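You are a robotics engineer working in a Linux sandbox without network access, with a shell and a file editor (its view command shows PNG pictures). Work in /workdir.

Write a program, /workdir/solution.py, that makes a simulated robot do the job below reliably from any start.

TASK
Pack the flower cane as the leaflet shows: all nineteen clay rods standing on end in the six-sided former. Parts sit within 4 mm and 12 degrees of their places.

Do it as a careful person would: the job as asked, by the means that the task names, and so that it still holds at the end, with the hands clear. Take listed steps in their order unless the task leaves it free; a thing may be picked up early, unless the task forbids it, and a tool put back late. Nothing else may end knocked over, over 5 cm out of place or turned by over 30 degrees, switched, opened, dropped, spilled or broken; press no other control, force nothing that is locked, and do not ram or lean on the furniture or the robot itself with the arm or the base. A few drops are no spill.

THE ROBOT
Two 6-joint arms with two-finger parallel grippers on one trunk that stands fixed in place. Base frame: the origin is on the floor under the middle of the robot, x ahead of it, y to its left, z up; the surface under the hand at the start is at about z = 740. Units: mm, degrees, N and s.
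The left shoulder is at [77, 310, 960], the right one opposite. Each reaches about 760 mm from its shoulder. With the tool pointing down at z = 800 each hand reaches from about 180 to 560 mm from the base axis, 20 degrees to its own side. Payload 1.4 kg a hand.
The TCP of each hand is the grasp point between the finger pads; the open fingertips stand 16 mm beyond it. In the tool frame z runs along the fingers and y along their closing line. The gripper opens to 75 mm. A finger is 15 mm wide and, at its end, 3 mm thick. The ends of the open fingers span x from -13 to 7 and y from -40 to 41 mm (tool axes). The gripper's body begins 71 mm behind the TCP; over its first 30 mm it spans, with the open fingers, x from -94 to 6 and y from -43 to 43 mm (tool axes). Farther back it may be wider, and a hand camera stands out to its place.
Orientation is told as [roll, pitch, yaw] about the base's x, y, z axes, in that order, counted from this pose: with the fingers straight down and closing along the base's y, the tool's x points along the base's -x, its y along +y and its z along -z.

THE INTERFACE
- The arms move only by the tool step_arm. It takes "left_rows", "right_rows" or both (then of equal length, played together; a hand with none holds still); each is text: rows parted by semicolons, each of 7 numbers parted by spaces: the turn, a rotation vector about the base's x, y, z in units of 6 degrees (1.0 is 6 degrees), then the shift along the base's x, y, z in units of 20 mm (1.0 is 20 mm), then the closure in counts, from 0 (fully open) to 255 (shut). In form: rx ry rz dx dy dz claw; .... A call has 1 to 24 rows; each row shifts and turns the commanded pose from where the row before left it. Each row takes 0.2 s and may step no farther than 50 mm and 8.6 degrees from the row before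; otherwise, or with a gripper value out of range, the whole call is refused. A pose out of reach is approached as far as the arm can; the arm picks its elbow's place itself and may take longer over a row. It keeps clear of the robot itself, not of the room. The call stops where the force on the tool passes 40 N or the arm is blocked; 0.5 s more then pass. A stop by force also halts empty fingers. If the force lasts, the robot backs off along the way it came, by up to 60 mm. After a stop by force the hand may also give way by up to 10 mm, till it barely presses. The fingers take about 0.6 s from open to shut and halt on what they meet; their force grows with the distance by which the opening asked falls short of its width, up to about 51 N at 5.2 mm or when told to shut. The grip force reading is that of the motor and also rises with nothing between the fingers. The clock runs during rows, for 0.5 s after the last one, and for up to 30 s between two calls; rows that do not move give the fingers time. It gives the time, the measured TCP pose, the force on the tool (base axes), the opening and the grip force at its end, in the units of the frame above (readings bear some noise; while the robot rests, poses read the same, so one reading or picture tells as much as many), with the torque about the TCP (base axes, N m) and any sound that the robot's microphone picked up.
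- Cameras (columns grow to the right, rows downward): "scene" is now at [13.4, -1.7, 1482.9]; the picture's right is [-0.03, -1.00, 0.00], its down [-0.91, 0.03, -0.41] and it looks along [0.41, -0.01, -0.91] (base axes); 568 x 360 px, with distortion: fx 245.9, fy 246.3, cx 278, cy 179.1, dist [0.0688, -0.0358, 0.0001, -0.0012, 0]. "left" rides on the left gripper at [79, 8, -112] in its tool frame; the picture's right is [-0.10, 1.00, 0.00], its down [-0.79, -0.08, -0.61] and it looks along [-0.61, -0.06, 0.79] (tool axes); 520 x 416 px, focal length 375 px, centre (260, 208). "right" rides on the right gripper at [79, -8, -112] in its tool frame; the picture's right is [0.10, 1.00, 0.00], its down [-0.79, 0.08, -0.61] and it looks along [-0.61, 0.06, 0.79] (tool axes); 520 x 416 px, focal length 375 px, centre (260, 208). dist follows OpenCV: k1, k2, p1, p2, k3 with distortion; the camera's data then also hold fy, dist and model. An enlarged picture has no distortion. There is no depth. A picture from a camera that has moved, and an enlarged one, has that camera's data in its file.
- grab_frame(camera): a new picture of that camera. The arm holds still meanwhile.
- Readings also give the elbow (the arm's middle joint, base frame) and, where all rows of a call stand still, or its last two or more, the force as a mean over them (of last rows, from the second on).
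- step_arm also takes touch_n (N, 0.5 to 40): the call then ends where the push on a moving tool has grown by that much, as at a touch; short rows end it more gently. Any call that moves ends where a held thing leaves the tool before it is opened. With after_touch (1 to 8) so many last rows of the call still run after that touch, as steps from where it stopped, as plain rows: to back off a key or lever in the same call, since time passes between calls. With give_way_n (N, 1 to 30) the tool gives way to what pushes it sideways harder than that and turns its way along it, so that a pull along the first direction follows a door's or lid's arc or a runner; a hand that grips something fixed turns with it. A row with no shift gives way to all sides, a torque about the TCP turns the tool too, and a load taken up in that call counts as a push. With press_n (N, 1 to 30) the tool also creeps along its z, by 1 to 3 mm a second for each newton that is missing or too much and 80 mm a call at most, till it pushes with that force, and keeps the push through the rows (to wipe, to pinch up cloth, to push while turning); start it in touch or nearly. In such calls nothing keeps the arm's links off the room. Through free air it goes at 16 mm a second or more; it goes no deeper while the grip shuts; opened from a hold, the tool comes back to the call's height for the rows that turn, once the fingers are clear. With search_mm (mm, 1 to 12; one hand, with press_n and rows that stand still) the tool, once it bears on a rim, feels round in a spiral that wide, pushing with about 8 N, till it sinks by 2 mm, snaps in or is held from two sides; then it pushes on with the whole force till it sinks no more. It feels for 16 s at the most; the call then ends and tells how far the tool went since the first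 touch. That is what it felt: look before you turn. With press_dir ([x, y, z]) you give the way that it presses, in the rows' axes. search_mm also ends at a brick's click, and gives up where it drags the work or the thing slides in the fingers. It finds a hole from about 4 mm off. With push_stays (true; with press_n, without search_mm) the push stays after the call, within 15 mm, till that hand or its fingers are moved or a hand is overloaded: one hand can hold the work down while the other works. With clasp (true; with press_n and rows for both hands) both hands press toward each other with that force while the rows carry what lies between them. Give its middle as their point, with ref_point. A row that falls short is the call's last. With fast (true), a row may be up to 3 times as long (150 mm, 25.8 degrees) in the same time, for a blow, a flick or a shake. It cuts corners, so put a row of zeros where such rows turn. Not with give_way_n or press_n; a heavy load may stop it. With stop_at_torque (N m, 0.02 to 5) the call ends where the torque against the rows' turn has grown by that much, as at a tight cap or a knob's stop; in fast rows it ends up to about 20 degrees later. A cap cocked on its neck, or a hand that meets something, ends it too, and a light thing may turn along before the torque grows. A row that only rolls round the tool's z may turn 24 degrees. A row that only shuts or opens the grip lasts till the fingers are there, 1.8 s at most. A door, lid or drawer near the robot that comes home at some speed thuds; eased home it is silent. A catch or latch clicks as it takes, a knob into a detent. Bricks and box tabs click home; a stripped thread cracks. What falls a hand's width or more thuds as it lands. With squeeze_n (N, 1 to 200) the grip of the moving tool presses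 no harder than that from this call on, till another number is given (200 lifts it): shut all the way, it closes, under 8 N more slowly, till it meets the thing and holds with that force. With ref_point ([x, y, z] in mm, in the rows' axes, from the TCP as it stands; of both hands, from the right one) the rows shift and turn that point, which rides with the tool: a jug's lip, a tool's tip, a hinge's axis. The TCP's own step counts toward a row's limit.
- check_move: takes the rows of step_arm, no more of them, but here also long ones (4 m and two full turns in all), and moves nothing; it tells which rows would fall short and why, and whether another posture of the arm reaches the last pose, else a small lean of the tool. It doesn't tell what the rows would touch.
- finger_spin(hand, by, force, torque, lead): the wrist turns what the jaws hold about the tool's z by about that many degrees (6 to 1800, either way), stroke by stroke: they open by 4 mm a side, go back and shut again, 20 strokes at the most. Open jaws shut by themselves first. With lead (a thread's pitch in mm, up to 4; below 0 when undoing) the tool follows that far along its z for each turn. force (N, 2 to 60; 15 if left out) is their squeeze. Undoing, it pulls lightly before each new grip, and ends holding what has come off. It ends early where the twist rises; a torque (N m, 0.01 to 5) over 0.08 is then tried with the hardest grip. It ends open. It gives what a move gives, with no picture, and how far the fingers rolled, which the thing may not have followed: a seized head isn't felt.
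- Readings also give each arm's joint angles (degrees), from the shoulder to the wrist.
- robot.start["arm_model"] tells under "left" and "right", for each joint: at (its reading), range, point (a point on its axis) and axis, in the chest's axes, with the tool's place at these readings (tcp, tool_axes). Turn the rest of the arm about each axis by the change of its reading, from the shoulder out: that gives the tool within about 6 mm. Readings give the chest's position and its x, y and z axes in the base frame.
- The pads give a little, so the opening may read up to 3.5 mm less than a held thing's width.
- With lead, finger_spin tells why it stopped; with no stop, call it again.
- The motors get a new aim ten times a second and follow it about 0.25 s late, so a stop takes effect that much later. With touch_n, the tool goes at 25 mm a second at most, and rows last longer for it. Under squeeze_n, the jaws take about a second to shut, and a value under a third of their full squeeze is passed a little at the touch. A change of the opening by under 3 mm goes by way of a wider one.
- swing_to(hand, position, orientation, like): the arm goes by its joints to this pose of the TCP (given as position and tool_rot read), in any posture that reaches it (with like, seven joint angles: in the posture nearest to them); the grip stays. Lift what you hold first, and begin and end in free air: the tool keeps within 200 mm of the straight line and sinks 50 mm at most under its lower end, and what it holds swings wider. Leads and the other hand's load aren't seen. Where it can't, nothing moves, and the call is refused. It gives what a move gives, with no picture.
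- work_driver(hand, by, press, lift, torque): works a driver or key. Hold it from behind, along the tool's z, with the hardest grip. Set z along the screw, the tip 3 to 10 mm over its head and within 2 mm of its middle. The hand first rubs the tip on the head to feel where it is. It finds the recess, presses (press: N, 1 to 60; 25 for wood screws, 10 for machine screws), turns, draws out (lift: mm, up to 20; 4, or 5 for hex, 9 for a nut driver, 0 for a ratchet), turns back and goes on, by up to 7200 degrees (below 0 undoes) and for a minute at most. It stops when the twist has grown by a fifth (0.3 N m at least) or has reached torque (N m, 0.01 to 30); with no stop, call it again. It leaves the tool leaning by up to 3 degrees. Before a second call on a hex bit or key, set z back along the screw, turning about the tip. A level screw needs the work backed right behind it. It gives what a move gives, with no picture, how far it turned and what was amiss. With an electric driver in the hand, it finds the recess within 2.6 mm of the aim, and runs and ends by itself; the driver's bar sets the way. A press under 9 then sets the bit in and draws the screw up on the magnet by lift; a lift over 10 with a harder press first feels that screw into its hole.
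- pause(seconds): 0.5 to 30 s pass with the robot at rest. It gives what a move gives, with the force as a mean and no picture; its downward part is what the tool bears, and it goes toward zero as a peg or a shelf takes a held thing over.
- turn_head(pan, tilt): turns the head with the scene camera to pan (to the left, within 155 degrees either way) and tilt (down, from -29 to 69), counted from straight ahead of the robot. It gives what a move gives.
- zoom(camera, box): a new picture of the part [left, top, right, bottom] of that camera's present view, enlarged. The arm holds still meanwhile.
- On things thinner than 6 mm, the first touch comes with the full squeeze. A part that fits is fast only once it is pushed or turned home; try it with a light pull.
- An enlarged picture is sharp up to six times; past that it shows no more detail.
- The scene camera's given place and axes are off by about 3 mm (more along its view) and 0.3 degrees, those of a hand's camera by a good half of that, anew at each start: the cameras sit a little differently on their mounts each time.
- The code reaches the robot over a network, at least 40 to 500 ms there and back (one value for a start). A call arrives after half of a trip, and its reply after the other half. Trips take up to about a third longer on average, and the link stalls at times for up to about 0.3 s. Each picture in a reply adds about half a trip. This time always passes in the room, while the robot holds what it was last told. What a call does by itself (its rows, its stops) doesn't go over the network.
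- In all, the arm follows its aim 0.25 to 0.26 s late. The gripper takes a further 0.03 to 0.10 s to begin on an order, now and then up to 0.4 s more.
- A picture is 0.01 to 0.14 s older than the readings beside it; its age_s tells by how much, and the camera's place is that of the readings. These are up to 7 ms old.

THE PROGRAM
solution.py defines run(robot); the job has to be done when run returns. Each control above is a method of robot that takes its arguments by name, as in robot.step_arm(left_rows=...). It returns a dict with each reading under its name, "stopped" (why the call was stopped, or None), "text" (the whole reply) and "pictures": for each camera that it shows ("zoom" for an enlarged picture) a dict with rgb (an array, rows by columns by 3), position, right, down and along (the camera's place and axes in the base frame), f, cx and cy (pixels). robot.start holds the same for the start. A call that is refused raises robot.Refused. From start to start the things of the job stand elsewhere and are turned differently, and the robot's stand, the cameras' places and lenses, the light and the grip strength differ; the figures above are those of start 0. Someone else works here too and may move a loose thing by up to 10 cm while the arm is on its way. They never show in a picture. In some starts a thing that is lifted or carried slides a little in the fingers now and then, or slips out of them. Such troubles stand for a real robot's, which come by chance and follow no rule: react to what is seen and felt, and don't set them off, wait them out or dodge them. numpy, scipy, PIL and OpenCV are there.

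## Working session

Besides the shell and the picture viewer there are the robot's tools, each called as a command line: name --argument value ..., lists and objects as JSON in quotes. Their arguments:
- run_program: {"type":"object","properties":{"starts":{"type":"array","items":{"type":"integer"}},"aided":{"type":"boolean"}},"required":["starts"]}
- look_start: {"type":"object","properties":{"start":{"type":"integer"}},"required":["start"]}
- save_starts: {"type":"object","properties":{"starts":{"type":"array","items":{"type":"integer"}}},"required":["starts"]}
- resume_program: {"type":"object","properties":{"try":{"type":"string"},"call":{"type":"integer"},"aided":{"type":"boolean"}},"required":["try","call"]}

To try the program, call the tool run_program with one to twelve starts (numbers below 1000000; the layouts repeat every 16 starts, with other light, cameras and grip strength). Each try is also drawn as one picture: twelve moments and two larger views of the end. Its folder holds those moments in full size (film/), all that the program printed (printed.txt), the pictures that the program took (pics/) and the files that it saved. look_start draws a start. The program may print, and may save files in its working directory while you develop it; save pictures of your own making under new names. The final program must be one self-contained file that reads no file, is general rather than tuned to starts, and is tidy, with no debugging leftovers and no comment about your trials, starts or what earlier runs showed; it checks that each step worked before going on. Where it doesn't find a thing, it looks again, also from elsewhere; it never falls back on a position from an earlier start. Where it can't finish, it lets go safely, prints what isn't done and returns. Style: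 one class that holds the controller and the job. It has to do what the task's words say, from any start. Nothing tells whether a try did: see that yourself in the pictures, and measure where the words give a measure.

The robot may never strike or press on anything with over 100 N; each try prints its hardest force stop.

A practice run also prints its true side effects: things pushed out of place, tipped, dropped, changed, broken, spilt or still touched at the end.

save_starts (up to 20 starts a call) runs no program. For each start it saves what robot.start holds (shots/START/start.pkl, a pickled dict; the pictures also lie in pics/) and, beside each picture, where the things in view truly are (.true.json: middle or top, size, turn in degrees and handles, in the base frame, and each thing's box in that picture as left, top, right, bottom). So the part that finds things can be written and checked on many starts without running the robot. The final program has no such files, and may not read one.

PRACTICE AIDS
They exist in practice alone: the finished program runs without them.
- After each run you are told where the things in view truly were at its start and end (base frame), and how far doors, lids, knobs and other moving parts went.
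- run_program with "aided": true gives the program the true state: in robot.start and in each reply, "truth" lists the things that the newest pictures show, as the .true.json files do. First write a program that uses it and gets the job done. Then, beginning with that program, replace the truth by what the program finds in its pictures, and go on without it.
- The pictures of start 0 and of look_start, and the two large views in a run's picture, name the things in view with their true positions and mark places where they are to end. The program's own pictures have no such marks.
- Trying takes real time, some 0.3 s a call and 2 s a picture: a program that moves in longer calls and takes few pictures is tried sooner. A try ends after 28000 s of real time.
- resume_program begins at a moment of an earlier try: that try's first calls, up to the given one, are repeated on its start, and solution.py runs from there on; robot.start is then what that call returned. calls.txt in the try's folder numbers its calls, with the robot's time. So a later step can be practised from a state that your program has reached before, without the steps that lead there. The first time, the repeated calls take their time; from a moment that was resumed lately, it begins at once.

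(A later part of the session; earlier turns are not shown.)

```bash
cd /workdir && sed -n 280,540p src/d_job.py
```

```text
        return view

    @staticmethod
    def learn(arm, view, seen, truth, information):
        """Updates the arm's errors from a thing that was seen at one pose and truly is at another."""
        relative, before = invert(hand_pose(arm)) @ seen, arm.errors
        noise = np.linalg.inv(information) + np.linalg.inv(firmness(.12, .06))
        for _ in range(3):
            seen = hand_pose(arm) @ relative
            J = sensitivity(arm, seen)
            K = arm.spread @ J.T @ np.linalg.inv(J @ arm.spread @ J.T + noise)
            arm.errors = before + K @ (difference(truth, seen) + J @ (arm.errors - before))
        arm.spread = arm.spread - K @ J @ arm.spread
        view.pose = hand_pose(arm) @ arm.camera
        return hand_pose(arm) @ relative

    def survey(self):
        """Finds the former, the leaflets and the loose rods with the head's camera, turned a little otherwise
        after each setback."""
        self.withdraw()
        pan, tilt = ((0, 57), (6, 55), (-6, 59), (-5, 54), (5, 60))[self.setbacks % 5]
        self.robot.turn_head(pan=pan, tilt=tilt)
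        picture = self.robot.grab_frame(camera="scene")["pictures"]["scene"]
        gains = colour_gains(picture)
        whole, parts = make_view(picture, gains), []
        for x, y in itertools.product((570, 320), (0, 390, -390)):
            half = whole.size / 6
            middle = np.clip(shows(whole, (x, y, TILE_Z + HALF)), half, whole.size - half)
            frame = np.r_[middle - half, middle + half].astype(int).tolist()
            parts.append(make_view(self.robot.zoom(camera="scene", box=frame)["pictures"]["zoom"], gains))
        if self.former is None:
            contrast, T = spot_former(whole)
            view = min(parts, key=lambda part: np.abs(shows(part, T[:3, 3]) / part.size - .5).max())
            fit = track(view, FORMER, T, firmness([8, 8, .05], [.05, .05, 5]), (6, 4, 3, 2))
            if contrast < .35 or fit.support < .3:
                raise RuntimeError("the former isn't in view")
            self.former = pose(spin(2, heading(fit.pose)), (*fit.pose[:2, 3], FLOOR_Z))
        self.cards = max(spot_leaflets(whole), self.cards, key=len)
        self.clutter = clutter_points(whole, self.cards)
        self.spots = level_spots(whole, self.former)
        self.loose = []
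        cane = carry(self.former, prism(regular(56, 6), 10, 2 * HALF))
        for kind in KINDS:
            found = [(fit - .25 * sum(miss.kind == kind and apart(miss.pose, T) < 15 for miss in self.misses), T)
                     for view in parts if self.missing(kind) > 0
                     for fit, T in spot_rods(view, kind, paint(self.printed(view), shows(view, cane)))]
            for fit, T in sorted(found, key=lambda f: -f[0]):
                if fit > .3 and self.missing(kind) > 0 and all(apart(T, rod.pose) > 14 for rod in self.stock(kind)):
                    self.loose.append(make_rod(kind, T))
        self.log("survey", self.former[:2, 3], heading(self.former), len(self.loose), len(self.spots), [(r.kind, r.pose[:3, 3]) for r in self.loose if not stands(r.pose)])  #D

    def printed(self, view):
        """Where the leaflets show in a picture: their clay colours are only print."""
        mask = np.zeros_like(view.covered)
        for card in self.cards:
            corners = np.vstack([.93 * card[:2] + .07 * card[2:], card[2:]])
            points = carry(invert(view.pose), np.linspace(corners[[0, 0, 1, 2]], corners[[1, 2, 3, 3]], 30).reshape(-1, 3))
            if (points[:, 2] > 60).any():
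                paint(mask, pixels(view, points[points[:, 2] > 60]))
        return mask

    def face(self, arm, target, yaw):
        """Turns the hand's camera on a point, from the side that the yaw gives. Tells whether there was room."""
        bearing = math.degrees(math.atan2(*(target - arm.shoulder)[1::-1]))
        tilts, ranges = (a.ravel() for a in np.meshgrid(np.arange(-10, 46, 5), np.arange(240, 540, 15)))
        poses = level_pose(bearing + yaw, tilts, target)
        poses[:, :3, 3] -= poses[:, :3, :3] @ arm.camera[:3, 3] + (poses[:, :3, :3] @ [-.4, 0, .92]) * ranges[:, None]
        cost = strain(arm, poses) + ranges / 40 + ((tilts - 15) / 20) ** 2
        cost[clearance(hand_solids(arm, 75), poses, self.obstacles(), TILE_Z) < 25] = np.inf
        if np.isfinite(cost.min()):
            self.travel(arm, poses[cost.argmin()], 75)
        return np.isfinite(cost.min())

    def calibrate(self, arm):
        """Learns where the fingertips are in the hand's picture, and the arm's errors from views of the former."""
        self.travel(arm, level_pose(-25 * arm.sign, 0, (290, 170 * arm.sign, 880)), 75)
        arm.gains = colour_gains(self.look(arm).picture)
        for step in range(4):
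            view = self.look(arm)
            view.blockers, fingers, hand = [], fingers_shape(arm.gap), hand_pose(arm)
            fit = track(view, fingers, hand, firmness(4, .15), (9, 6, 4, 3, 2, 2))
            self.log("fingers", fit.support, (invert(hand) @ fit.pose)[:3, 3])  #D
            self.draw(view, fingers, fit.pose)  #D
            if fit.support > .7 - .03 * self.setbacks:
                arm.camera = invert(pose(hand[:3, :3], fit.pose[:3, 3])) @ view.pose
                break
            self.cross(arm, level_pose(-25 * arm.sign, 0, (250 + 40 * step, 40 * step * arm.sign, 880)))
        else:
            raise RuntimeError(f"the {arm.side} fingertips can't be made out")
        seen = 0
        for yaw in (0, 55, -55, 25, -25):
            if seen < 3 and self.face(arm, self.former[:3, 3], yaw):
                seen += self.sight_former(arm, self.look(arm))
        if not seen:
            raise RuntimeError(f"the {arm.side} hand doesn't find the former")
        arm.calibrated = True
        self.log("calibrated", arm.side, arm.errors)  #D

    def sight_former(self, arm, view):
        """Fixes the hand's pose from the former and the rods in it. Tells whether they were made out."""
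        packed = [slot.rod for slot in self.packed() if slot.rod.sure]
        thing = joined([(FORMER, np.eye(4))] + [(RODS[rod.kind], invert(self.former) @ rod.pose) for rod in packed])
        others = [planes @ invert(rod.pose) for rod in self.rods() for planes in RODS[rod.kind].solids
                  if apart(rod.pose, self.former) < 170 and all(rod is not other for other in packed)]
        spread = doubt(arm, self.former)
        prior = np.linalg.inv(6 * spread + np.linalg.inv(firmness(1, .3)))
        scale = view.focal[0] / np.linalg.norm(view.pose[:3, 3] - self.former[:3, 3])
        reach = 3 * scale * math.sqrt(np.trace(spread[:3, :3]))
        fits = []
        for attempt in range(3):
            if attempt == 0 and reach > 8:
                continue
            start = lock_on(view, thing, self.former, round(min(reach + 10, 60) * attempt)) if attempt else self.former
            fits.append(track(view, thing, start, prior, (7, 5, 3, 2, 2), others, self.former))
            if fits[-1].support > .6:
                break
        fit = max(fits, key=lambda f: f.support)
        self.log("  former", len(fits), round(reach), round(fit.support, 2), fit.count, difference(fit.pose, self.former))  #D
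        self.draw(view, thing, fit.pose, others)  #D
        if fit.support < .4 or fit.count < 35:
            return False
        self.learn(arm, view, fit.pose, self.former, fit.information + prior)
        return True

    def solids_near(self, T, without=None):
        solids = [planes @ invert(self.former) for planes in FORMER.solids] if apart(T, self.former) < 130 else []
        return solids + [planes @ invert(rod.pose) for rod in self.rods()
                         if rod is not without and apart(rod.pose, T) < 90 for planes in RODS[rod.kind].solids]

    def sight_rod(self, arm, rod):
        """Measures a loose rod with the hand's camera."""
        view, T, others = self.look(arm), rod.pose, self.solids_near(rod.pose, rod)
        reach = min(7 + 2.5 * math.sqrt(np.trace(doubt(arm, T)[:2, :2])), 26)
        guesses = [T] if rod.sure else rest_poses(rod.kind, *T[:2, 3], heights(rod.kind, T)[0], not stands(T))
        fits = fit_resting(view, rod.kind, guesses, reach, others)[:1]
        self.log("  fits", rod.kind, [(round(float(f.support), 2), round(heading(f.pose)) if stands(f.pose) else "ly") for f in fits])  #D
        if not fits or fits[0].support < .65:
            fit = fit_askew(view, self.unknown_clay(view, rod.kind, rod), rod.kind, [T[:3, 3]], reach, others)
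            self.log("  askew", round(fit.support, 2), fit.count, round(tilt_of(fit.pose)), fit.pose[:3, 3])  #D
            if fit.support > max([.5] + [level.support + .15 for level in fits]) and apart(fit.pose, T) < reach + 10:
                fits = [fit]
        if not fits or not convincing(fits[0]):
            self.misses.append(rod)
            raise RuntimeError(f"the {rod.kind} rod isn't where it was")
        self.draw(view, RODS[rod.kind], fits[0].pose, others)  #D
        rod.pose = right_way_up(fits[0].pose)
        self.log("  rod", round(reach), difference(rod.pose, T))  #D
        if not rod.sure:
            rod.pose = self.learn(arm, view, rod.pose, pose(rod.pose[:3, :3], T[:3, 3]), firmness([3, 3, 3], 50))
        rod.sure = True

    def unknown_clay(self, view, kind, without=None):
        """The clay of one kind in a picture, less that of the known rods and of the leaflets."""
        known = self.printed(view)
        for rod in self.stock(kind) + [slot.rod for slot in self.packed() if slot.kind == kind and slot.rod.sure]:
            corners = carry(invert(view.pose) @ rod.pose, RODS[kind].corners * (1.05 if rod.sure else 1.35))
            if rod is not without and corners[:, 2].min() > 40:
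                paint(known, pixels(view, corners))
        evidence = clay_patch(view, kind)
        return np.where(known, np.minimum(evidence, 0), evidence)

    def sight_held(self, arm, firm):
        """Measures how the rod sits in the fingers. Tells whether it was made out."""
        rod, hand = arm.held, hand_pose(arm)
        body, T = RODS[rod.kind], hand @ rod.pose
        view, others = self.look(arm, carry(T, 1.35 * body.corners)), self.solids_near(T)
        axes = both(hand[:3, :3])
        prior = axes @ firmness([4, 1, 4], [1.5, 8, 2.5 if firm else 6]) @ axes.T
        fits = [] if firm else [track(view, body, T, prior, (12, 8, 5, 3, 2), others)]
        for swings, twists in (((0,), (0,)), (range(-40, 41, 8), range(-30, 31, 15)), (range(-40, 41, 16), range(0, 360, 15))):
            if any(fit.support > .7 for fit in fits):
                break
            guesses = [hand @ pose(spin(1, a)) @ rod.pose @ pose(spin(2, b)) for a in swings for b in twists]
            for _, _, guess in match_outlines(view, clay_patch(view, rod.kind), rod.kind, guesses, 9)[:4]:
                fits.append(track(view, body, guess, prior, (12, 8, 5, 3, 2), others, pose(guess[:3, :3], T[:3, 3])))
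        fit = max(fits, key=lambda f: f.support)
        self.log("  held", len(fits), round(fit.support, 2), fit.count, difference(invert(hand) @ fit.pose, rod.pose), "gap", arm.gap)  #D
        self.draw(view, body, fit.pose, others)  #D
        if fit.support > .45:
            rod.pose = invert(hand) @ fit.pose
        return fit.support > .45

    def check_held(self, arm, view):
        """Measures the held rod anew if a picture doesn't show it where it sat."""
        rod = arm.held
        if arm.gap < EMPTY_GAP:
            raise RuntimeError(f"the {rod.kind} rod has slipped out")
        T = hand_pose(arm) @ rod.pose
        fit = track(view, RODS[rod.kind], T, firmness(1.5, 2), (5, 3, 2), self.solids_near(T))
        step = np.linalg.norm(np.subtract(*(shows(view, carry(P, RODS[rod.kind].corners)) for P in (fit.pose, T))), axis=1).max()
        self.log("  still held", round(fit.support, 2), fit.count, round(step, 1), difference(fit.pose, T))  #D
        if fit.support < .45 or step > 2.5:
            self.sight_held(arm, False)

    def sight_all(self, arm):
        """Fixes the poses of the hand over the former, and of the rod if it holds one."""
        view = self.look(arm)
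        if arm.held:
            self.check_held(arm, view)
            block(view, carry(invert(arm.camera) @ arm.held.pose, RODS[arm.held.kind].corners))
        if not self.sight_former(arm, view):
            raise RuntimeError("the former can't be made out")

    def inspect(self, arm, slots):
        """Measures the rods in these slots from where the hand is. Gives the slots whose rods weren't made out."""
        view = self.look(arm, carry(self.former, prism(regular(50, 6), 15, 2 * HALF)))
        if not self.sight_former(arm, view):
            return slots
        unseen = []
        for slot in sorted(slots, key=lambda slot: slot.rod.sure):
            rod, place = slot.rod, self.former @ slot.place
            fit = fit_packed(view, slot.kind, rod.pose, place, self.solids_near(rod.pose, rod))
            was = rod.pose  #D
            if not rod.sure: self.draw(view, RODS[slot.kind], fit.pose, self.solids_near(rod.pose, rod))  #D
            if convincing(fit):
                T = fit.pose if tilt_of(fit.pose) > 7 else pose(spin(2, heading(fit.pose)), fit.pose[:3, 3])
                rod.pose = T if heights(slot.kind, T)[0] > FLOOR_Z + 3 else grounded(view, slot.kind, T, FLOOR_Z)
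            else:
                unseen.append(slot)
            if not rod.sure or np.abs(difference(rod.pose, was)[:2]).max() > .8 or (fit.visible >= 40 and fit.support < .5): self.log("  placed" if not rod.sure else "   other", slot.kind, round(heading(slot.place)), round(fit.support, 2), fit.count, difference(invert(place) @ rod.pose, np.eye(4)), "dz %.1f" % (fit.pose[2, 3] - rod.pose[2, 3]))  #D
            rod.sure = convincing(fit) or (rod.sure and fit.visible < 40)
        return unseen

    def viewpoints(self):
        """Arms and yaws from which the former can be looked at, the arm that is out first."""
        arms = sorted(self.arms, key=lambda arm: (arm.parked, -arm.sign * self.former[1, 3]))
        yaws = np.roll((0, 60, -60, 30, -30), -self.setbacks)
        return [(arm, yaw) for arm in arms for yaw in yaws[:2]]

    def review(self, slots):
        """Looks at the rods in these slots from several sides, until each has been made out."""
        for arm, yaw in self.viewpoints():
            if slots and self.face(arm, self.former[:3, 3] + 20 * UP, yaw):
                slots = self.inspect(arm, slots)
        for slot in slots:
            slot.rod.sure = False

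    def lost(self, kind):
        return self.missing(kind) + sum(slot.kind == kind and not slot.rod.sure for slot in self.packed())

    def search(self, kinds, views):
        """Looks with the hands' cameras, from each (arm, target, yaw) in turn, until no rod of these kinds is lost."""
        for arm, target, yaw in views:
            if any(self.lost(kind) > 0 for kind in kinds) and self.face(arm, target, yaw):
                view = self.look(arm)
                if np.linalg.norm(target[:2] - self.former[:2, 3]) < 60:
                    self.sight_former(arm, view)
                for kind in kinds:
                    for pixel in blobs_of(self.unknown_clay(view, kind), 150)[:4]:
                        if self.lost(kind) > 0:
                            self.sight_stray(arm, kind, [on_level(view, pixel, z) for z in (TILE_Z + 12, FLOOR_Z + 40)])

    def sight_stray(self, arm, kind, places):
        """Looks closely at clay that no known rod accounts for. A rod that stands near a slot counts as in it."""
        view = self.look(arm, places[0] + box(-50 * np.ones(3), 50 * np.ones(3)))
        slots = [slot for slot in self.slots if slot.kind == kind and not (slot.rod and slot.rod.sure)]
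        others = [planes @ invert(self.former) for planes in FORMER.solids]
        others += [planes @ invert(rod.pose) for rod in self.rods() if rod.sure for planes in RODS[rod.kind].solids]
        fit = fit_askew(view, self.unknown_clay(view, kind), kind, places, 16, others)
        self.log("  stray", kind, round(fit.support, 2), fit.count, round(tilt_of(fit.pose)), fit.pose[:3, 3])  #D
        self.draw(view, RODS[kind], fit.pose, others)  #D
```

```bash
cd /workdir && sed -n 540,775p src/d_job.py
```

```text
        self.draw(view, RODS[kind], fit.pose, others)  #D
        rod = make_rod(kind, fit.pose)
        highest = FLOOR_Z + 2 * HALF if apart(rod.pose, self.former) < WALL_OUTER + 10 else FLOOR_Z
        if not convincing(fit) or not TABLE_Z - 9 < heights(kind, rod.pose)[0] < highest + 6:
            return
        for other in self.stock(kind) + [slot.rod for slot in self.packed() if slot.rod.sure]:
            if np.linalg.norm(other.pose[:3, 3] - rod.pose[:3, 3]) < (13 if other.sure else 20):
                if not other.sure and fit.support > .75:
                    other.pose = rod.pose
                return
        for slot in slots:
            step = difference(rod.pose, self.former @ slot.place)
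            if np.linalg.norm(step[:3]) < 11 and tilt_of(rod.pose) < 35 and (kind == "centre" or abs(step[5]) < 30):
                slot.rod, rod.sure = rod, True
                return
        self.loose.append(rod)
        if self.missing(kind) < 0:
            min((slot for slot in slots if slot.rod), key=lambda slot: apart(slot.rod.pose, rod.pose)).rod = None

    # ------------------------------------------------------------ planning

    def open_slots(self):
        """The slots that may be filled next. Petals go round the ring, so that only the last is tight."""
        empty = [slot for slot in self.slots if not slot.rod]
        empty = [slot for slot in empty if slot.kind == empty[0].kind]
        placed = [slot.place for slot in self.slots if slot.rod and slot.kind == "petal"]
        if empty and empty[0].kind == "petal" and placed:
            return [slot for slot in empty if any(apart(slot.place, other) < 25 for other in placed)]
        return empty

    def room_for(self, arm, poses, gap, without, ground):
        """The room that the hand has at these poses."""
        points = self.obstacles(without)
        near = points[np.linalg.norm(points[:, None, :2] - poses[:, :2, 3], axis=2).min(1) < 260]
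        return clearance(hand_solids(arm, gap), poses, near, ground)

    @staticmethod
    def wariness(arm, poses):
        """Poses like those at which a step went wrong cost more."""
        return sum(3 * ((apart(poses, failed) < 25) & (np.linalg.norm(difference(poses, failed)[:, 3:], axis=1) < 25))
                   for failed in arm.failures)

    def grip_costs(self, arm, poses, widths, play, without, ground, costs):
        """Adds the cost of tight room to the costs of hand poses."""
        costs = costs + self.wariness(arm, poses)
        for width in np.unique(widths.round()):
            k = np.flatnonzero(np.isfinite(costs) & (widths.round() == width))
            if len(k):
                room = np.minimum(*(self.room_for(arm, poses[k], gap, without, ground) for gap in (width, width + play)))
                costs[k] += np.where(room > 1, (np.maximum(5 - room, 0) / 3) ** 2, np.inf)
        return costs

    def pick_costs(self, arm, rod, grips, play):
        poses = rod.pose @ grips.poses
        costs = np.maximum(strain(arm, poses), strain(arm, raised(poses, 45))) + grips.costs + .5 * lean_cost(poses)
        return self.grip_costs(arm, poses, grips.widths, play, rod, heights(rod.kind, rod.pose)[0], costs)

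    def slot_costs(self, arm, slot, grips):
        """For each grip: the cost of filling the slot with it, the rod's pose there, and how far it falls. Only
        fillers leave the fingers room to go down. The others slide the last way between their neighbours, which
        should keep them from tipping along the pads."""
        turns = np.arange(0, 360, 15) if slot.kind == "centre" else np.zeros(1)
        places = self.former @ slot.place @ pose(spin(2, turns))
        poses = places[:, None] @ grips.poses
        costs = np.maximum(strain(arm, raised(poses, 5)), strain(arm, raised(poses, 50))) + lean_cost(poses)
        best, each = costs.argmin(0), np.arange(len(grips.poses))
        poses, costs, drops = poses[best, each], costs[best, each] + grips.costs, np.ones(len(best))
        if slot.kind != "filler":
            drops = grip_depths(grips) + 1.8
            others = [(s.kind, s.place) for s in self.slots if s.rod]
            along = 3 * unit(np.cross(grips.poses[:, :3, 1], UP))[:, :2]
            costs += 9 * (np.maximum(*(room_around(slot.kind, slot.place, others, a) for a in (along, -along))) > -.3)
        poses[:, 2, 3] += drops + 2
        return self.grip_costs(arm, poses, grips.widths, TIGHT_PLAY, None, FLOOR_Z, costs), places[best], drops

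    def stages(self, rod, slot):
        """Frames on the table at which a rod can be put down on the way to its slot, and the ways it can rest in
        them, each with the cost of what is then left to do and the leans at which it may be let go. A lying rod
        may be laid where it is easier to stand up. A filler needs its wings up for that, and from its broad side
        it gets there in two rolls."""
        others = [other.pose for other in self.loose if other is not rod]
        spots = [s for s in self.spots if all(np.linalg.norm(s[:2] - T[:2, 3]) > 65 for T in others)]
        frames = np.array([pose(spin(2, yaw), s) for s in spots for yaw in range(0, 360, 30)]).reshape(-1, 4, 4)
        upright = shift(z=HALF)
        grips = grips_on(make_rod(rod.kind, upright))
        left = 30 + np.abs(frames[:, 1, 3] - self.former[1, 3]) / 20
        for arm in self.arms:
            costs = self.slot_costs(arm, slot, grips)[0]
            k = np.argsort(costs)[:40]
            poses = frames[:, None] @ upright @ grips.poses[k]
            left = np.minimum(left, (strain(arm, poses) + .5 * lean_cost(poses) + costs[k]).min(1))
        rests = [(rest, left, (0,) if stands(rod.pose) else (0, -4, 4, -8, 8)) for rest in (upright, upright @ END_OVER_END)]
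        if not stands(rod.pose) and spots:
            side = min(RODS[rod.kind].rests, key=lambda a: rod.pose[2, :3] @ spin(2, a)[:, 0])
            more = np.full(len(frames), np.inf)
            for arm, yaw in itertools.product(self.arms, (0, 180)):
                poses = frames @ level_pose(yaw, 42, (0, 0, 6))
                costs = strain(arm, poses)
                costs[np.argsort(costs)[120:]] = np.inf
                more = np.minimum(more, self.grip_costs(arm, poses, np.full(len(poses), 30), JAW_PLAY, rod, TABLE_Z, costs))
            more += left.min() + 2 * STAGING_COST
            rests.append((resting(rod.kind, 180 if rod.kind == "filler" else side, 0, 0, 0, 0), more,
                          (0, -12, 12) if rod.kind == "filler" else (0,)))
            if rod.kind == "filler" and side == 0:
                rests += [(resting("filler", side, 0, 0, 0, 0), np.full(len(frames), more.min() + STAGING_COST), (-55, -45, 45, 55))
                          for side in RODS["filler"].rests[2:]]
        return frames, rests

    def best_staging(self, arm, rod, grips, costs, frames, rests):
        """The cheapest way to put a rod down: its cost, the grip's index, and the rod's poses when it is let go
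        and at rest."""
        options = [(np.inf, None, None, None)]
        low_parts = np.vstack([corners for corners, extra in hand_solids(arm, 30) if extra == 5])
        for rest, left, lean, most in [(rest, left, lean, max(1, *leans)) for rest, left, leans in rests for lean in leans]:
            hands = rest @ grips.poses @ pose(spin(1, lean))
            hands[:, 2, 3] -= carry(hands @ invert(grips.poses), RODS[rod.kind].corners)[..., 2].min(1)
            usable = (carry(hands, low_parts)[..., 2].min(1) > 13) & (hands[:, 2, 2] < -.5) & (np.abs(hands[:, 2, 1]) < .3)
            k = np.argsort(np.where(usable, costs, np.inf))[:80]
            k = k[usable[k] & np.isfinite(costs[k])]
            if len(k) and len(frames):
                poses = frames[:, None] @ hands[k]
                total = (strain(arm, poses) + .3 * lean_cost(poses) + costs[k] + left[:, None] + 1.8 * (lean / most) ** 2
                         + apart(frames, rod.pose)[:, None] / 400 + STAGING_COST)
                i, j = np.unravel_index(np.argsort(total, axis=None)[:150], total.shape)
                total = self.grip_costs(arm, poses[i, j], grips.widths[k[j]], JAW_PLAY, rod, TABLE_Z, total[i, j])
                i, j = i[total.argmin()], j[total.argmin()]
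                options.append((total.min(), k[j], poses[i, j] @ invert(grips.poses[k[j]]), frames[i] @ rest))
        return min(options, key=lambda option: option[0])

    def plan(self, slot, rods, hand=None, play=JAW_PLAY):
        """The cheapest way to bring one of the rods nearer to the slot, or None. Grips near the given hand pose
        come first. Only where they have no room do the fingers open less."""
        plans, picks = [], []
        upright = grips_on(make_rod(slot.kind, np.eye(4)))
        for arm in self.arms:
            there = self.slot_costs(arm, slot, upright)[0]
            for rod in rods:
                grips = grips_on(rod)
                costs = self.pick_costs(arm, rod, grips, play) + .5 * arm.parked
                if hand is not None:
                    costs += np.minimum(np.linalg.norm(difference(rod.pose @ grips.poses, hand)[:, 3:], axis=1) / 12, 2.5) + 2 * arm.parked
                picks.append((arm, rod, grips, costs))
                if stands(rod.pose):
                    plans.append(((costs + there).min(), arm, rod, grips, (costs + there).argmin(), True))
        if min((p[0] for p in plans), default=np.inf) > STAGING_COST + 1.5:
            for arm, rod, grips, costs in sorted(picks, key=lambda p: p[3].min())[:3]:
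                cost, k, _, _ = self.best_staging(arm, rod, grips, costs, *self.stages(rod, slot))
                plans.append((cost, arm, rod, grips, k, False))
        if not any(np.isfinite(p[0]) for p in plans):
            return self.plan(slot, rods, hand, TIGHT_PLAY) if play > TIGHT_PLAY else None
        cost, arm, rod, grips, k, direct = min(plans, key=lambda p: p[0])
        self.log("plan", slot.kind, round(heading(slot.place)), arm.side, rod.pose[:3, 3], "cost %.1f width %.1f play %d" % (cost, grips.widths[k], play), direct, "tilt %.0f" % np.degrees(np.arcsin(-(rod.pose @ grips.poses[k])[2, 0])))  #D
        return Record(arm=arm, rod=rod, grip=grips.poses[k], width=grips.widths[k], gap=grips.widths[k] + play, direct=direct)

    def next_slot(self):
        """The hardest of the open slots, since each rod that is placed leaves less room."""
        slots = self.open_slots()
        grips = grips_on(make_rod(slots[0].kind, np.eye(4)))
        return max(slots, key=lambda slot: min(self.slot_costs(arm, slot, grips)[0].min() for arm in self.arms))

    def way_in(self, slot, place):
        """Where the rod goes down with the most room, how much room that is, and where it is then pushed to."""
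        back = invert(self.former)
        others = [(s.kind, back @ s.rod.pose) for s in self.slots if s.rod and apart(s.rod.pose, place) < 60]
        offsets = np.stack(np.meshgrid(np.arange(-7, 3.1, .2), np.arange(-5, 5.1, .2)), -1).reshape(-1, 2)
        room = room_around(slot.kind, back @ place, others, offsets)
        k = (np.minimum(room, 2.4) - .12 * np.linalg.norm(offsets, axis=1)).argmax()
        seat = offsets[k] if slot.kind == "centre" else (SEATING[slot.kind][0], offsets[k, 1] * (room[k] < 1.2))
        return place @ shift(*offsets[k]), room[k], place @ shift(*seat)

    def offset(self, slot):
        """A packed rod's shift outward, aside and up from its place, its tilt, and its turn."""
        T = invert(self.former @ slot.place) @ slot.rod.pose
        return *T[:3, 3], tilt_of(T), heading(T) * (slot.kind != "centre")

    def fault(self, slot):
        """How badly a packed rod sits, as a share of what is put up with."""
        outward, *rest = self.offset(slot)
        return (np.r_[-outward, outward, np.abs(rest)] / (LAST_FAULTS if self.slots[-1].rod else FAULTS[slot.kind])).max()

    def best_touch(self, poses, costs, tests):
        """The cheapest of these hand poses in the former, with its cost and the arm. Each test is a gap, a rise
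        and a rod to leave out, at which the hand needs room."""
        options = []
        for arm in self.arms:
            total = (costs + np.maximum(strain(arm, poses), strain(arm, raised(poses, 32))) + .5 * lean_cost(poses)
                     + self.wariness(arm, poses) + arm.parked)
            k = np.argsort(total)[:250]
            room = np.min([self.room_for(arm, raised(poses[k], rise), gap, rod, FLOOR_Z) for gap, rise, rod in tests], 0)
            total = total[k] + np.where(room > -1.5, np.maximum(2 - room, 0) ** 2, np.inf)
            options.append((total.min(), arm, poses[k[total.argmin()]]))
        return min(options, key=lambda option: option[0])

    def plan_pinch(self, slot):
        """The cost, the arm, the hand's pose and the opening for closing the fingers across a packed rod."""
        middle, width = PINCHES[slot.kind]
        frame = self.former @ slot.place @ shift(middle)
        inmost = carry(invert(frame) @ slot.rod.pose, RODS[slot.kind].corners)[:, 0].min()
        gap = min(max(-2 * inmost, width) + 6, 75)
        grips = grips_on(make_rod("leaf", np.eye(4))).poses
        grips = grips[np.abs(grips[:, 0, 1]) > .99]
        moves = list(itertools.product((0, -2.5, 2.5), (1, 3, 4.5)))
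        poses = np.vstack([frame @ shift(0, aside, rise) @ grips for aside, rise in moves])
        costs = np.repeat([.1 * abs(aside) + .3 * rise for aside, rise in moves], len(grips))
        return *self.best_touch(poses, costs, [(gap, 0, None), (width + 3, 0, slot.rod)]), gap

    def plan_tamp(self, slot):
        """The same for pressing a packed rod down with the shut fingertips."""
        poses = raised(self.former @ slot.place, 6) @ grips_on(make_rod("centre", np.eye(4))).poses
        return *self.best_touch(poses, np.zeros(len(poses)), [(0, 6, slot.rod)]), 0

    # ------------------------------------------------------------ handling

    def take(self, slot, plan):
        """Looks at the planned rod from above and picks it up; across a lying one, the fingertips go down till
        they touch. Gives the plan that was followed, or None if the rod turns out to leave the fingers no room."""
        rod = plan.rod
        for _ in range(5):
            arm, goal = plan.arm, rod.pose @ plan.grip
            above = max(heights(rod.kind, rod.pose)[1], TILE_Z + 2 * HALF - 12) - carry(goal, FINGER[0])[:, 2].min()
            self.travel(arm, raised(goal, above + 10 + 2 * math.sqrt(doubt(arm, goal)[2, 2])), plan.gap)
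            self.sight_rod(arm, rod)
            plan = self.plan(slot, [rod], hand_pose(arm))
            if not plan:
                return None
            goal = rod.pose @ plan.grip
            step = difference(goal, hand_pose(arm))
            if plan.arm is arm and np.linalg.norm(step[:2]) < 12 and np.linalg.norm(step[3:]) < 14 and abs(arm.gap - plan.gap) < 3:
                break
        else:
            raise RuntimeError(f"the {rod.kind} rod can't be approached")
        above = max(heights(rod.kind, rod.pose)[1], TILE_Z + 2 * HALF - 12) - carry(goal, FINGER[0])[:, 2].min()
        level = pose(spin(2, math.degrees(math.atan2(-goal[0, 1], goal[1, 1]))), goal[:3, 3])
        self.resync(arm)
        self.settle(arm, make_aim(raised(goal, above + 5), raised(level, above + 5), 2.5, 1.5, 4, 1.5, 2, 1.5), 3)
        if stands(rod.pose) or abs(plan.grip[2, 1]) > .3:
```

```bash
cd /workdir && cat src/a_geo.py
```

```text
"""Packs the flower cane: six fillers, six leaves, six petals and the centre, on end in the former.

Units are mm and degrees. A pose is a 4 x 4 matrix. The hand frame has the tool's axes and its
origin midway between the fingertips.
"""
import itertools
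import math
from types import SimpleNamespace as Record

import cv2
import numpy as np
from scipy.spatial import ConvexHull
from scipy.spatial.transform import Rotation

# ---------------------------------------------------------------- poses

UP = np.array([0., 0., 1.])


def pose(rotation=None, position=(0., 0., 0.)):
    rotation = np.eye(3) if rotation is None else np.asarray(rotation)
    T = np.zeros(np.broadcast_shapes(rotation.shape[:-2], np.shape(position)[:-1]) + (4, 4))
    T[..., :3, :3], T[..., :3, 3], T[..., 3, 3] = rotation, position, 1
    return T


def shift(x=0., y=0., z=0.):
    return pose(None, (x, y, z))


def spin(axis, degrees):
    """Rotation matrices about the x (0), y (1) or z (2) axis."""
    a = np.radians(degrees)
    i, j = (axis + 1) % 3, (axis + 2) % 3
    R = np.zeros(np.shape(a) + (3, 3))
    R[..., axis, axis] = 1
    R[..., i, i] = R[..., j, j] = np.cos(a)
    R[..., j, i], R[..., i, j] = np.sin(a), -np.sin(a)
    return R


def turned(vector):
    return Rotation.from_rotvec(vector, degrees=True).as_matrix()


def turn_of(R):
    return Rotation.from_matrix(R).as_rotvec(degrees=True)


def invert(T):
    Rt = np.swapaxes(T[..., :3, :3], -1, -2)
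    return pose(Rt, -(Rt @ T[..., :3, 3:])[..., 0])


def carry(T, points):
    return points @ np.swapaxes(T[..., :3, :3], -1, -2) + (T[..., None, :3, 3] if T.ndim > 2 else T[:3, 3])


def difference(A, B):
    """The shift and the turn that take pose B to pose A."""
    return np.concatenate([A[..., :3, 3] - B[..., :3, 3],
                           turn_of(A[..., :3, :3] @ np.swapaxes(B[..., :3, :3], -1, -2))], -1)


def nudged(T, step):
    return pose(turned(step[..., 3:]) @ T[..., :3, :3], T[..., :3, 3] + step[..., :3])


def heading(T):
    return math.degrees(math.atan2(T[1, 0] - T[0, 1], T[0, 0] + T[1, 1]))


def unit(v):
    return v / np.maximum(np.linalg.norm(v, axis=-1, keepdims=True), 1e-9)


def apart(A, B):
    """Level distance between two poses."""
    return np.linalg.norm(A[..., :2, 3] - B[..., :2, 3], axis=-1)


# ---------------------------------------------------------------- shapes

OUTLINE, CREASE, PRINT = range(3)
KINDS = ("filler", "leaf", "petal", "centre")
NO_CLAY = len(KINDS)
TABLE_Z, TILE_Z, FLOOR_Z = 740., 746., 748.
HALF, CHAMFER = 17., 1.2
WALL_INNER, WALL_OUTER, WALL_HEIGHT, PLATE = 45.2, 53.1, 15.85, 74.6


def normals(polygon):
    sides = np.roll(polygon, -1, 0) - polygon
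    return unit(np.c_[sides[:, 1], -sides[:, 0]])


def inset(polygon, by):
    n = normals(polygon)
    m = np.roll(n, 1, 0)
    return polygon - by * (n + m) / (1 + (n * m).sum(1))[:, None]


def bevelled(polygon, by=.53):
    along = unit(np.roll(polygon, -1, 0) - polygon)
    return np.stack([polygon - by * np.roll(along, 1, 0), polygon + by * along], 1).reshape(-1, 2)


def mirrored(half):
    half = np.array(half, float)
    other = half[::-1] * [1, -1]
    return np.vstack([half, other[other[:, 1] != 0]])


def regular(radius, count):
    return radius * spin(2, np.arange(count) * 360 / count)[:, :2, 0]


def dotted(polygon, step):
    """Points all round a polygon."""
    return np.vstack([np.linspace(a, b, math.ceil(np.linalg.norm(b - a) / step), endpoint=False)
                      for a, b in zip(polygon, np.roll(polygon, -1, 0))])


def at_height(polygon, z):
    return np.c_[polygon, np.full(len(polygon), z)]


def prism(polygon, low, high):
    return np.vstack([at_height(polygon, low), at_height(polygon, high)])


def box(low, high):
    return np.array(list(itertools.product(*zip(low, high))), float)


def faces(corners):
    planes = ConvexHull(corners).equations
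    return planes[np.unique(planes.round(3), axis=0, return_index=True)[1]]


def edge_marks(a, b, face1, face2, side, sort, step, trim=0.):
    """Points on an edge. A row holds the point, the edge's direction, the normals of its two faces,
    the direction to its outer (or brighter) side, and its sort."""
    length = np.linalg.norm(b - a)
    count = max(1, round((length - 2 * trim) / step))
    spots = length / 2 + (np.arange(count) - (count - 1) / 2) * (length - 2 * trim) / count
    return [np.r_[a + unit(b - a) * s, unit(b - a), face1, face2, side, sort] for s in spots]


def shape(marks, solids, clay=NO_CLAY, **more):
    """A thing that can be tracked. Its marks also name their clay and the solid that they lie on."""
    tags = np.tile([clay, -1 if clay == NO_CLAY else 0], (len(marks), 1))
    return Record(marks=np.c_[np.array(marks), tags], solids=solids, **more)


def former_shape():
    inner, outer = (regular(a / math.cos(math.pi / 6), 6) for a in (WALL_INNER, WALL_OUTER))
    h, c = WALL_HEIGHT, 1.5
    marks, solids = [], []
    for i in range(6):
        ends = [i, (i + 1) % 6]
        wall = np.vstack([outer[ends], inner[ends[::-1]]])
        solids.append(faces(np.vstack([prism(wall, 0, h - c), at_height(inset(wall, c), h)])))
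        for ring, sign in ((outer, 1), (inner, -1)):
            n = sign * spin(2, 60 * i + 30)[:, 0]
            a, b = at_height(ring[ends], 0)
            slope, low, top = unit(n + UP), UP * (h - c), UP * h - n * c
            marks += edge_marks(a, b, n, -UP, n, OUTLINE, 2.5, 2)
            marks += edge_marks(a + low, b + low, n, slope, n, CREASE, 2.5, 2)
            marks += edge_marks(a + top, b + top, slope, UP, n, OUTLINE, 2.5, 3)
    w = PLATE - .3
    for R in spin(2, np.arange(4) * 90):
        marks += edge_marks(R @ [w, -w, -.3], R @ [w, w, -.3], R[:, 0], UP, R[:, 0], OUTLINE, 3, 4)
    return shape(marks, solids, skin=at_height(np.vstack([dotted(inner, 5), dotted(outer, 5)]), h))


def rod_shape(kind, section, grips, rests, lines=(), rings=()):
    """A rod about its middle, with +x outward in the cane. Lines (ends, half width) are dark, and rings
    (middle, radius, +1 if bright inside) are printed on both ends. A grip is (closing direction, x, y,
    cost); a rest is the direction of a side that the rod can lie on."""
    waist, cap = section, inset(section, CHAMFER)
    if len(section) < 12:
        waist, cap = bevelled(waist), bevelled(cap)
    n = at_height(normals(waist), 0)
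    marks = []
    for i, corner in enumerate(at_height(waist, 0)):
        reach = UP * (HALF - CHAMFER)
        marks += edge_marks(corner - reach, corner + reach, n[i - 1], n[i], n[i - 1] + n[i], OUTLINE, 1.8, .5)
    for end in (UP, -UP):
        low, top = at_height(waist, end[2] * (HALF - CHAMFER)), at_height(cap, end[2] * HALF)
        for i in range(len(waist)):
            j, slope = (i + 1) % len(waist), unit(n[i] + end)
            if np.linalg.norm(low[j] - low[i]) > 1.5:
                marks += edge_marks(low[i], low[j], n[i], slope, n[i] + slope, OUTLINE, 1.8, .3)
                marks += edge_marks(top[i], top[j], slope, end, slope + end, OUTLINE, 1.8, .3)
        for x0, y0, x1, y1, width in lines:
            for flip in (1, -1) if y1 else (1,):
                a, b = at_height([(x0, flip * y0), (x1, flip * y1)], end[2] * HALF)
                for side in np.outer((1, -1), np.cross(UP, unit(b - a))):
                    marks += edge_marks(a + side * width, b + side * width, end, end, side, PRINT, 1.8)
        for x, y, radius, bright in rings:
            for R in spin(2, np.arange(12) * 30):
                point = [x, y, 0] + end * HALF + radius * R[:, 0]
                marks.append(np.r_[point, R[:, 1], end, end, -bright * R[:, 0], PRINT])
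    corners = np.vstack([prism(waist, CHAMFER - HALF, HALF - CHAMFER), prism(cap, -HALF, HALF)])
    skin = np.vstack([at_height(dotted(waist, 4), z) for z in (-HALF, -6, 6, HALF)] + [prism(.4 * section, -HALF, HALF)])
    return shape(marks, [faces(prism(section, -HALF, HALF))], KINDS.index(kind),
                 section=waist, corners=corners, skin=skin, grips=grips, rests=rests)


FORMER = former_shape()
RODS = {
    "filler": rod_shape(
        "filler", mirrored([(7.21, 22.72), (-7.21, 6.39)]),
        grips=[(0, 0, 0, 0), (90, 6.8, 0, 3)], rests=[0, 180, 138.6, -138.6],
        rings=[(3.14, 9.05, 2.04, 1), (3.14, -9.05, 2.04, 1), (-2.01, 0, 2.04, 1)]),
    "leaf": rod_shape(
        "leaf", mirrored([(13.47, 1.954), (-7.56, 9.02), (-13.47, 0)]),
        grips=[(0, 0, 0, 0), (71.4, -4, -.8, .3), (-71.4, -4, .8, .3)], rests=[71.4, -71.4, 146.8, -146.8],
        lines=[(-9, 0, 10.5, 0, .42)] + [(5.389 * k - 9.97, 1.2, 5.389 * k - 10.755 + .655 * y, y, .337)
                                         for k, y in enumerate((6, 4.8, 3.4, 2.1))]),
    "petal": rod_shape(
        "petal", mirrored([(9.63, 6.31), (0.01, 11.15), (-9.63, 5.59)]),
        grips=[(0, 0, 0, 0), (61.6, 0, .2, .3), (-61.6, 0, -.2, .3)], rests=[0, 180, 63.3, -63.3, 120, -120],
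        lines=[(-6.87, 0, 3.6, 0, .28), (-6.87, 1.7, 2.13, 3.05, .28), (-6.87, 3.5, .43, 6.08, .28)]),
    "centre": rod_shape(
        "centre", regular(9.66, 24),
        grips=[(a, 0, 0, 0) for a in range(0, 180, 15)], rests=[0],
        rings=[(0, 0, 2.65, -1), (0, 0, 5.37, 1), (0, 0, 7.27, -1)]),
}
END_OVER_END = pose(spin(0, 180))


def joined(parts):
    """One rigid shape from (shape, pose) pairs."""
    marks, solids = [], []
    for part, T in parts:
        m = part.marks.copy()
        m[:, :15] = (m[:, :15].reshape(-1, 3) @ T[:3, :3].T).reshape(-1, 15)
        m[:, :3] += T[:3, 3]
        m[m[:, 17] >= 0, 17] += len(solids)
        marks.append(m)
        solids += [planes @ invert(T) for planes in part.solids]
    return Record(marks=np.vstack(marks), solids=solids)


def resting(kind, side, yaw, x, y, ground):
    """The pose of a rod that stands on end (side is None) or lies on the side in that direction."""
    R = spin(2, yaw) if side is None else spin(2, yaw) @ spin(1, 90) @ spin(2, -side)
    return pose(R, (x, y, ground - (RODS[kind].corners @ R[2]).min()))


def stands(T):
    return abs(T[2, 2]) > .9


def right_way_up(T):
    return T @ END_OVER_END if T[2, 2] < 0 else T


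def tilt_of(T):
    return math.degrees(math.acos(min(abs(T[2, 2]), 1)))


def heights(kind, T):
    """The lowest and the highest point of a rod."""
    z = carry(T, RODS[kind].corners)[:, 2]
    return z.min(), z.max()


# The hand: the pad's outline (x, z), and the convex pieces of a finger, the body and the camera.
PAD = np.array([(5.5, 0), (-5.5, 0), (-16.7, -13.4), (-23.3, -26), (7.4, -26)])
FINGER = [np.array([(x, y, z) for x, z in PAD for y in (0, 3.2 - .18 * z)]),
          np.vstack([box((-23.3, 0, -26), (7.4, 7.9, -26)), box((-41, 0, -58), (10, 28, -58))]),
          np.vstack([box((-41, 0, -58), (10, 28, -58)), box((-56, 0, -86), (10, 30, -86))])]
BODY = [box((-95, -45, -116), (8, 45, -84)), box((-95, -52, -220), (25, 52, -116))]
CAMERA = box((-24, -24, -30), (24, 24, 2))


def finger_corners(gap):
    return [(piece + [0, gap / 2, 0]) * [1, sign, 1] for piece in FINGER for sign in (1, -1)]


def fingers_shape(gap):
    """The edges that the dark fingertips show to the hand's camera."""
    edges = [((5.5, 0, 0), (-5.5, 0, 0), (0, -1, 0)), ((-5.5, 0, 0), (-16.7, 0, -13.4), (0, -1, 0)),
             ((5.5, 3.1, -1), (5, 7.6, -24), (0, 1, 0)), ((5.5, 0, 0), (5.5, 1, 0), (1, 0, 1))]
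    marks, facing = [], unit(np.array([1., 0, -1]))
    for sign, (a, b, side) in itertools.product((1, -1), np.array(edges, float)):
        flip, out = np.array([1, sign, 1]), np.array([0, gap / 2, 0])
        marks += edge_marks((a + out) * flip, (b + out) * flip, facing, facing, side * flip, PRINT, 1.5)
    return shape(marks, [])


def slot_poses():
    """Where each rod belongs in the former's frame, in the leaflet's order."""
    rings = (("filler", 37.5, 30, 6), ("leaf", 37.4, 0, 6), ("petal", 20.2, 30, 6), ("centre", 0, 0, 1))
    return [(kind, pose(spin(2, first + 60 * k)) @ shift(radius, 0, HALF))
            for kind, radius, first, count in rings for k in range(count)]


def room_around(kind, T, others, offsets):
    """The free play of an upright rod at T, shifted by each offset along its own x and y, among the
    other (kind, pose) rods and the walls. All poses are in the former's frame."""
    def outline(k, P):
        return carry(P, at_height(RODS[k].section, 0))[:, :2]

    own, moves = outline(kind, T), offsets @ T[:2, :2].T
    walls = normals(regular(1, 6))
    room = (WALL_INNER - (own @ walls.T).max(0) - moves @ walls.T).min(1)
    for other in itertools.starmap(outline, others):
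        sense = [np.sign(np.linalg.det([p[1] - p[0], p[2] - p[1]])) for p in (own, other)]
        axes = np.vstack([sense[0] * normals(own), -sense[1] * normals(other)])
        room = np.minimum(room, ((other @ axes.T).min(0) - (own @ axes.T).max(0) - moves @ axes.T).max(1))
    return room
```

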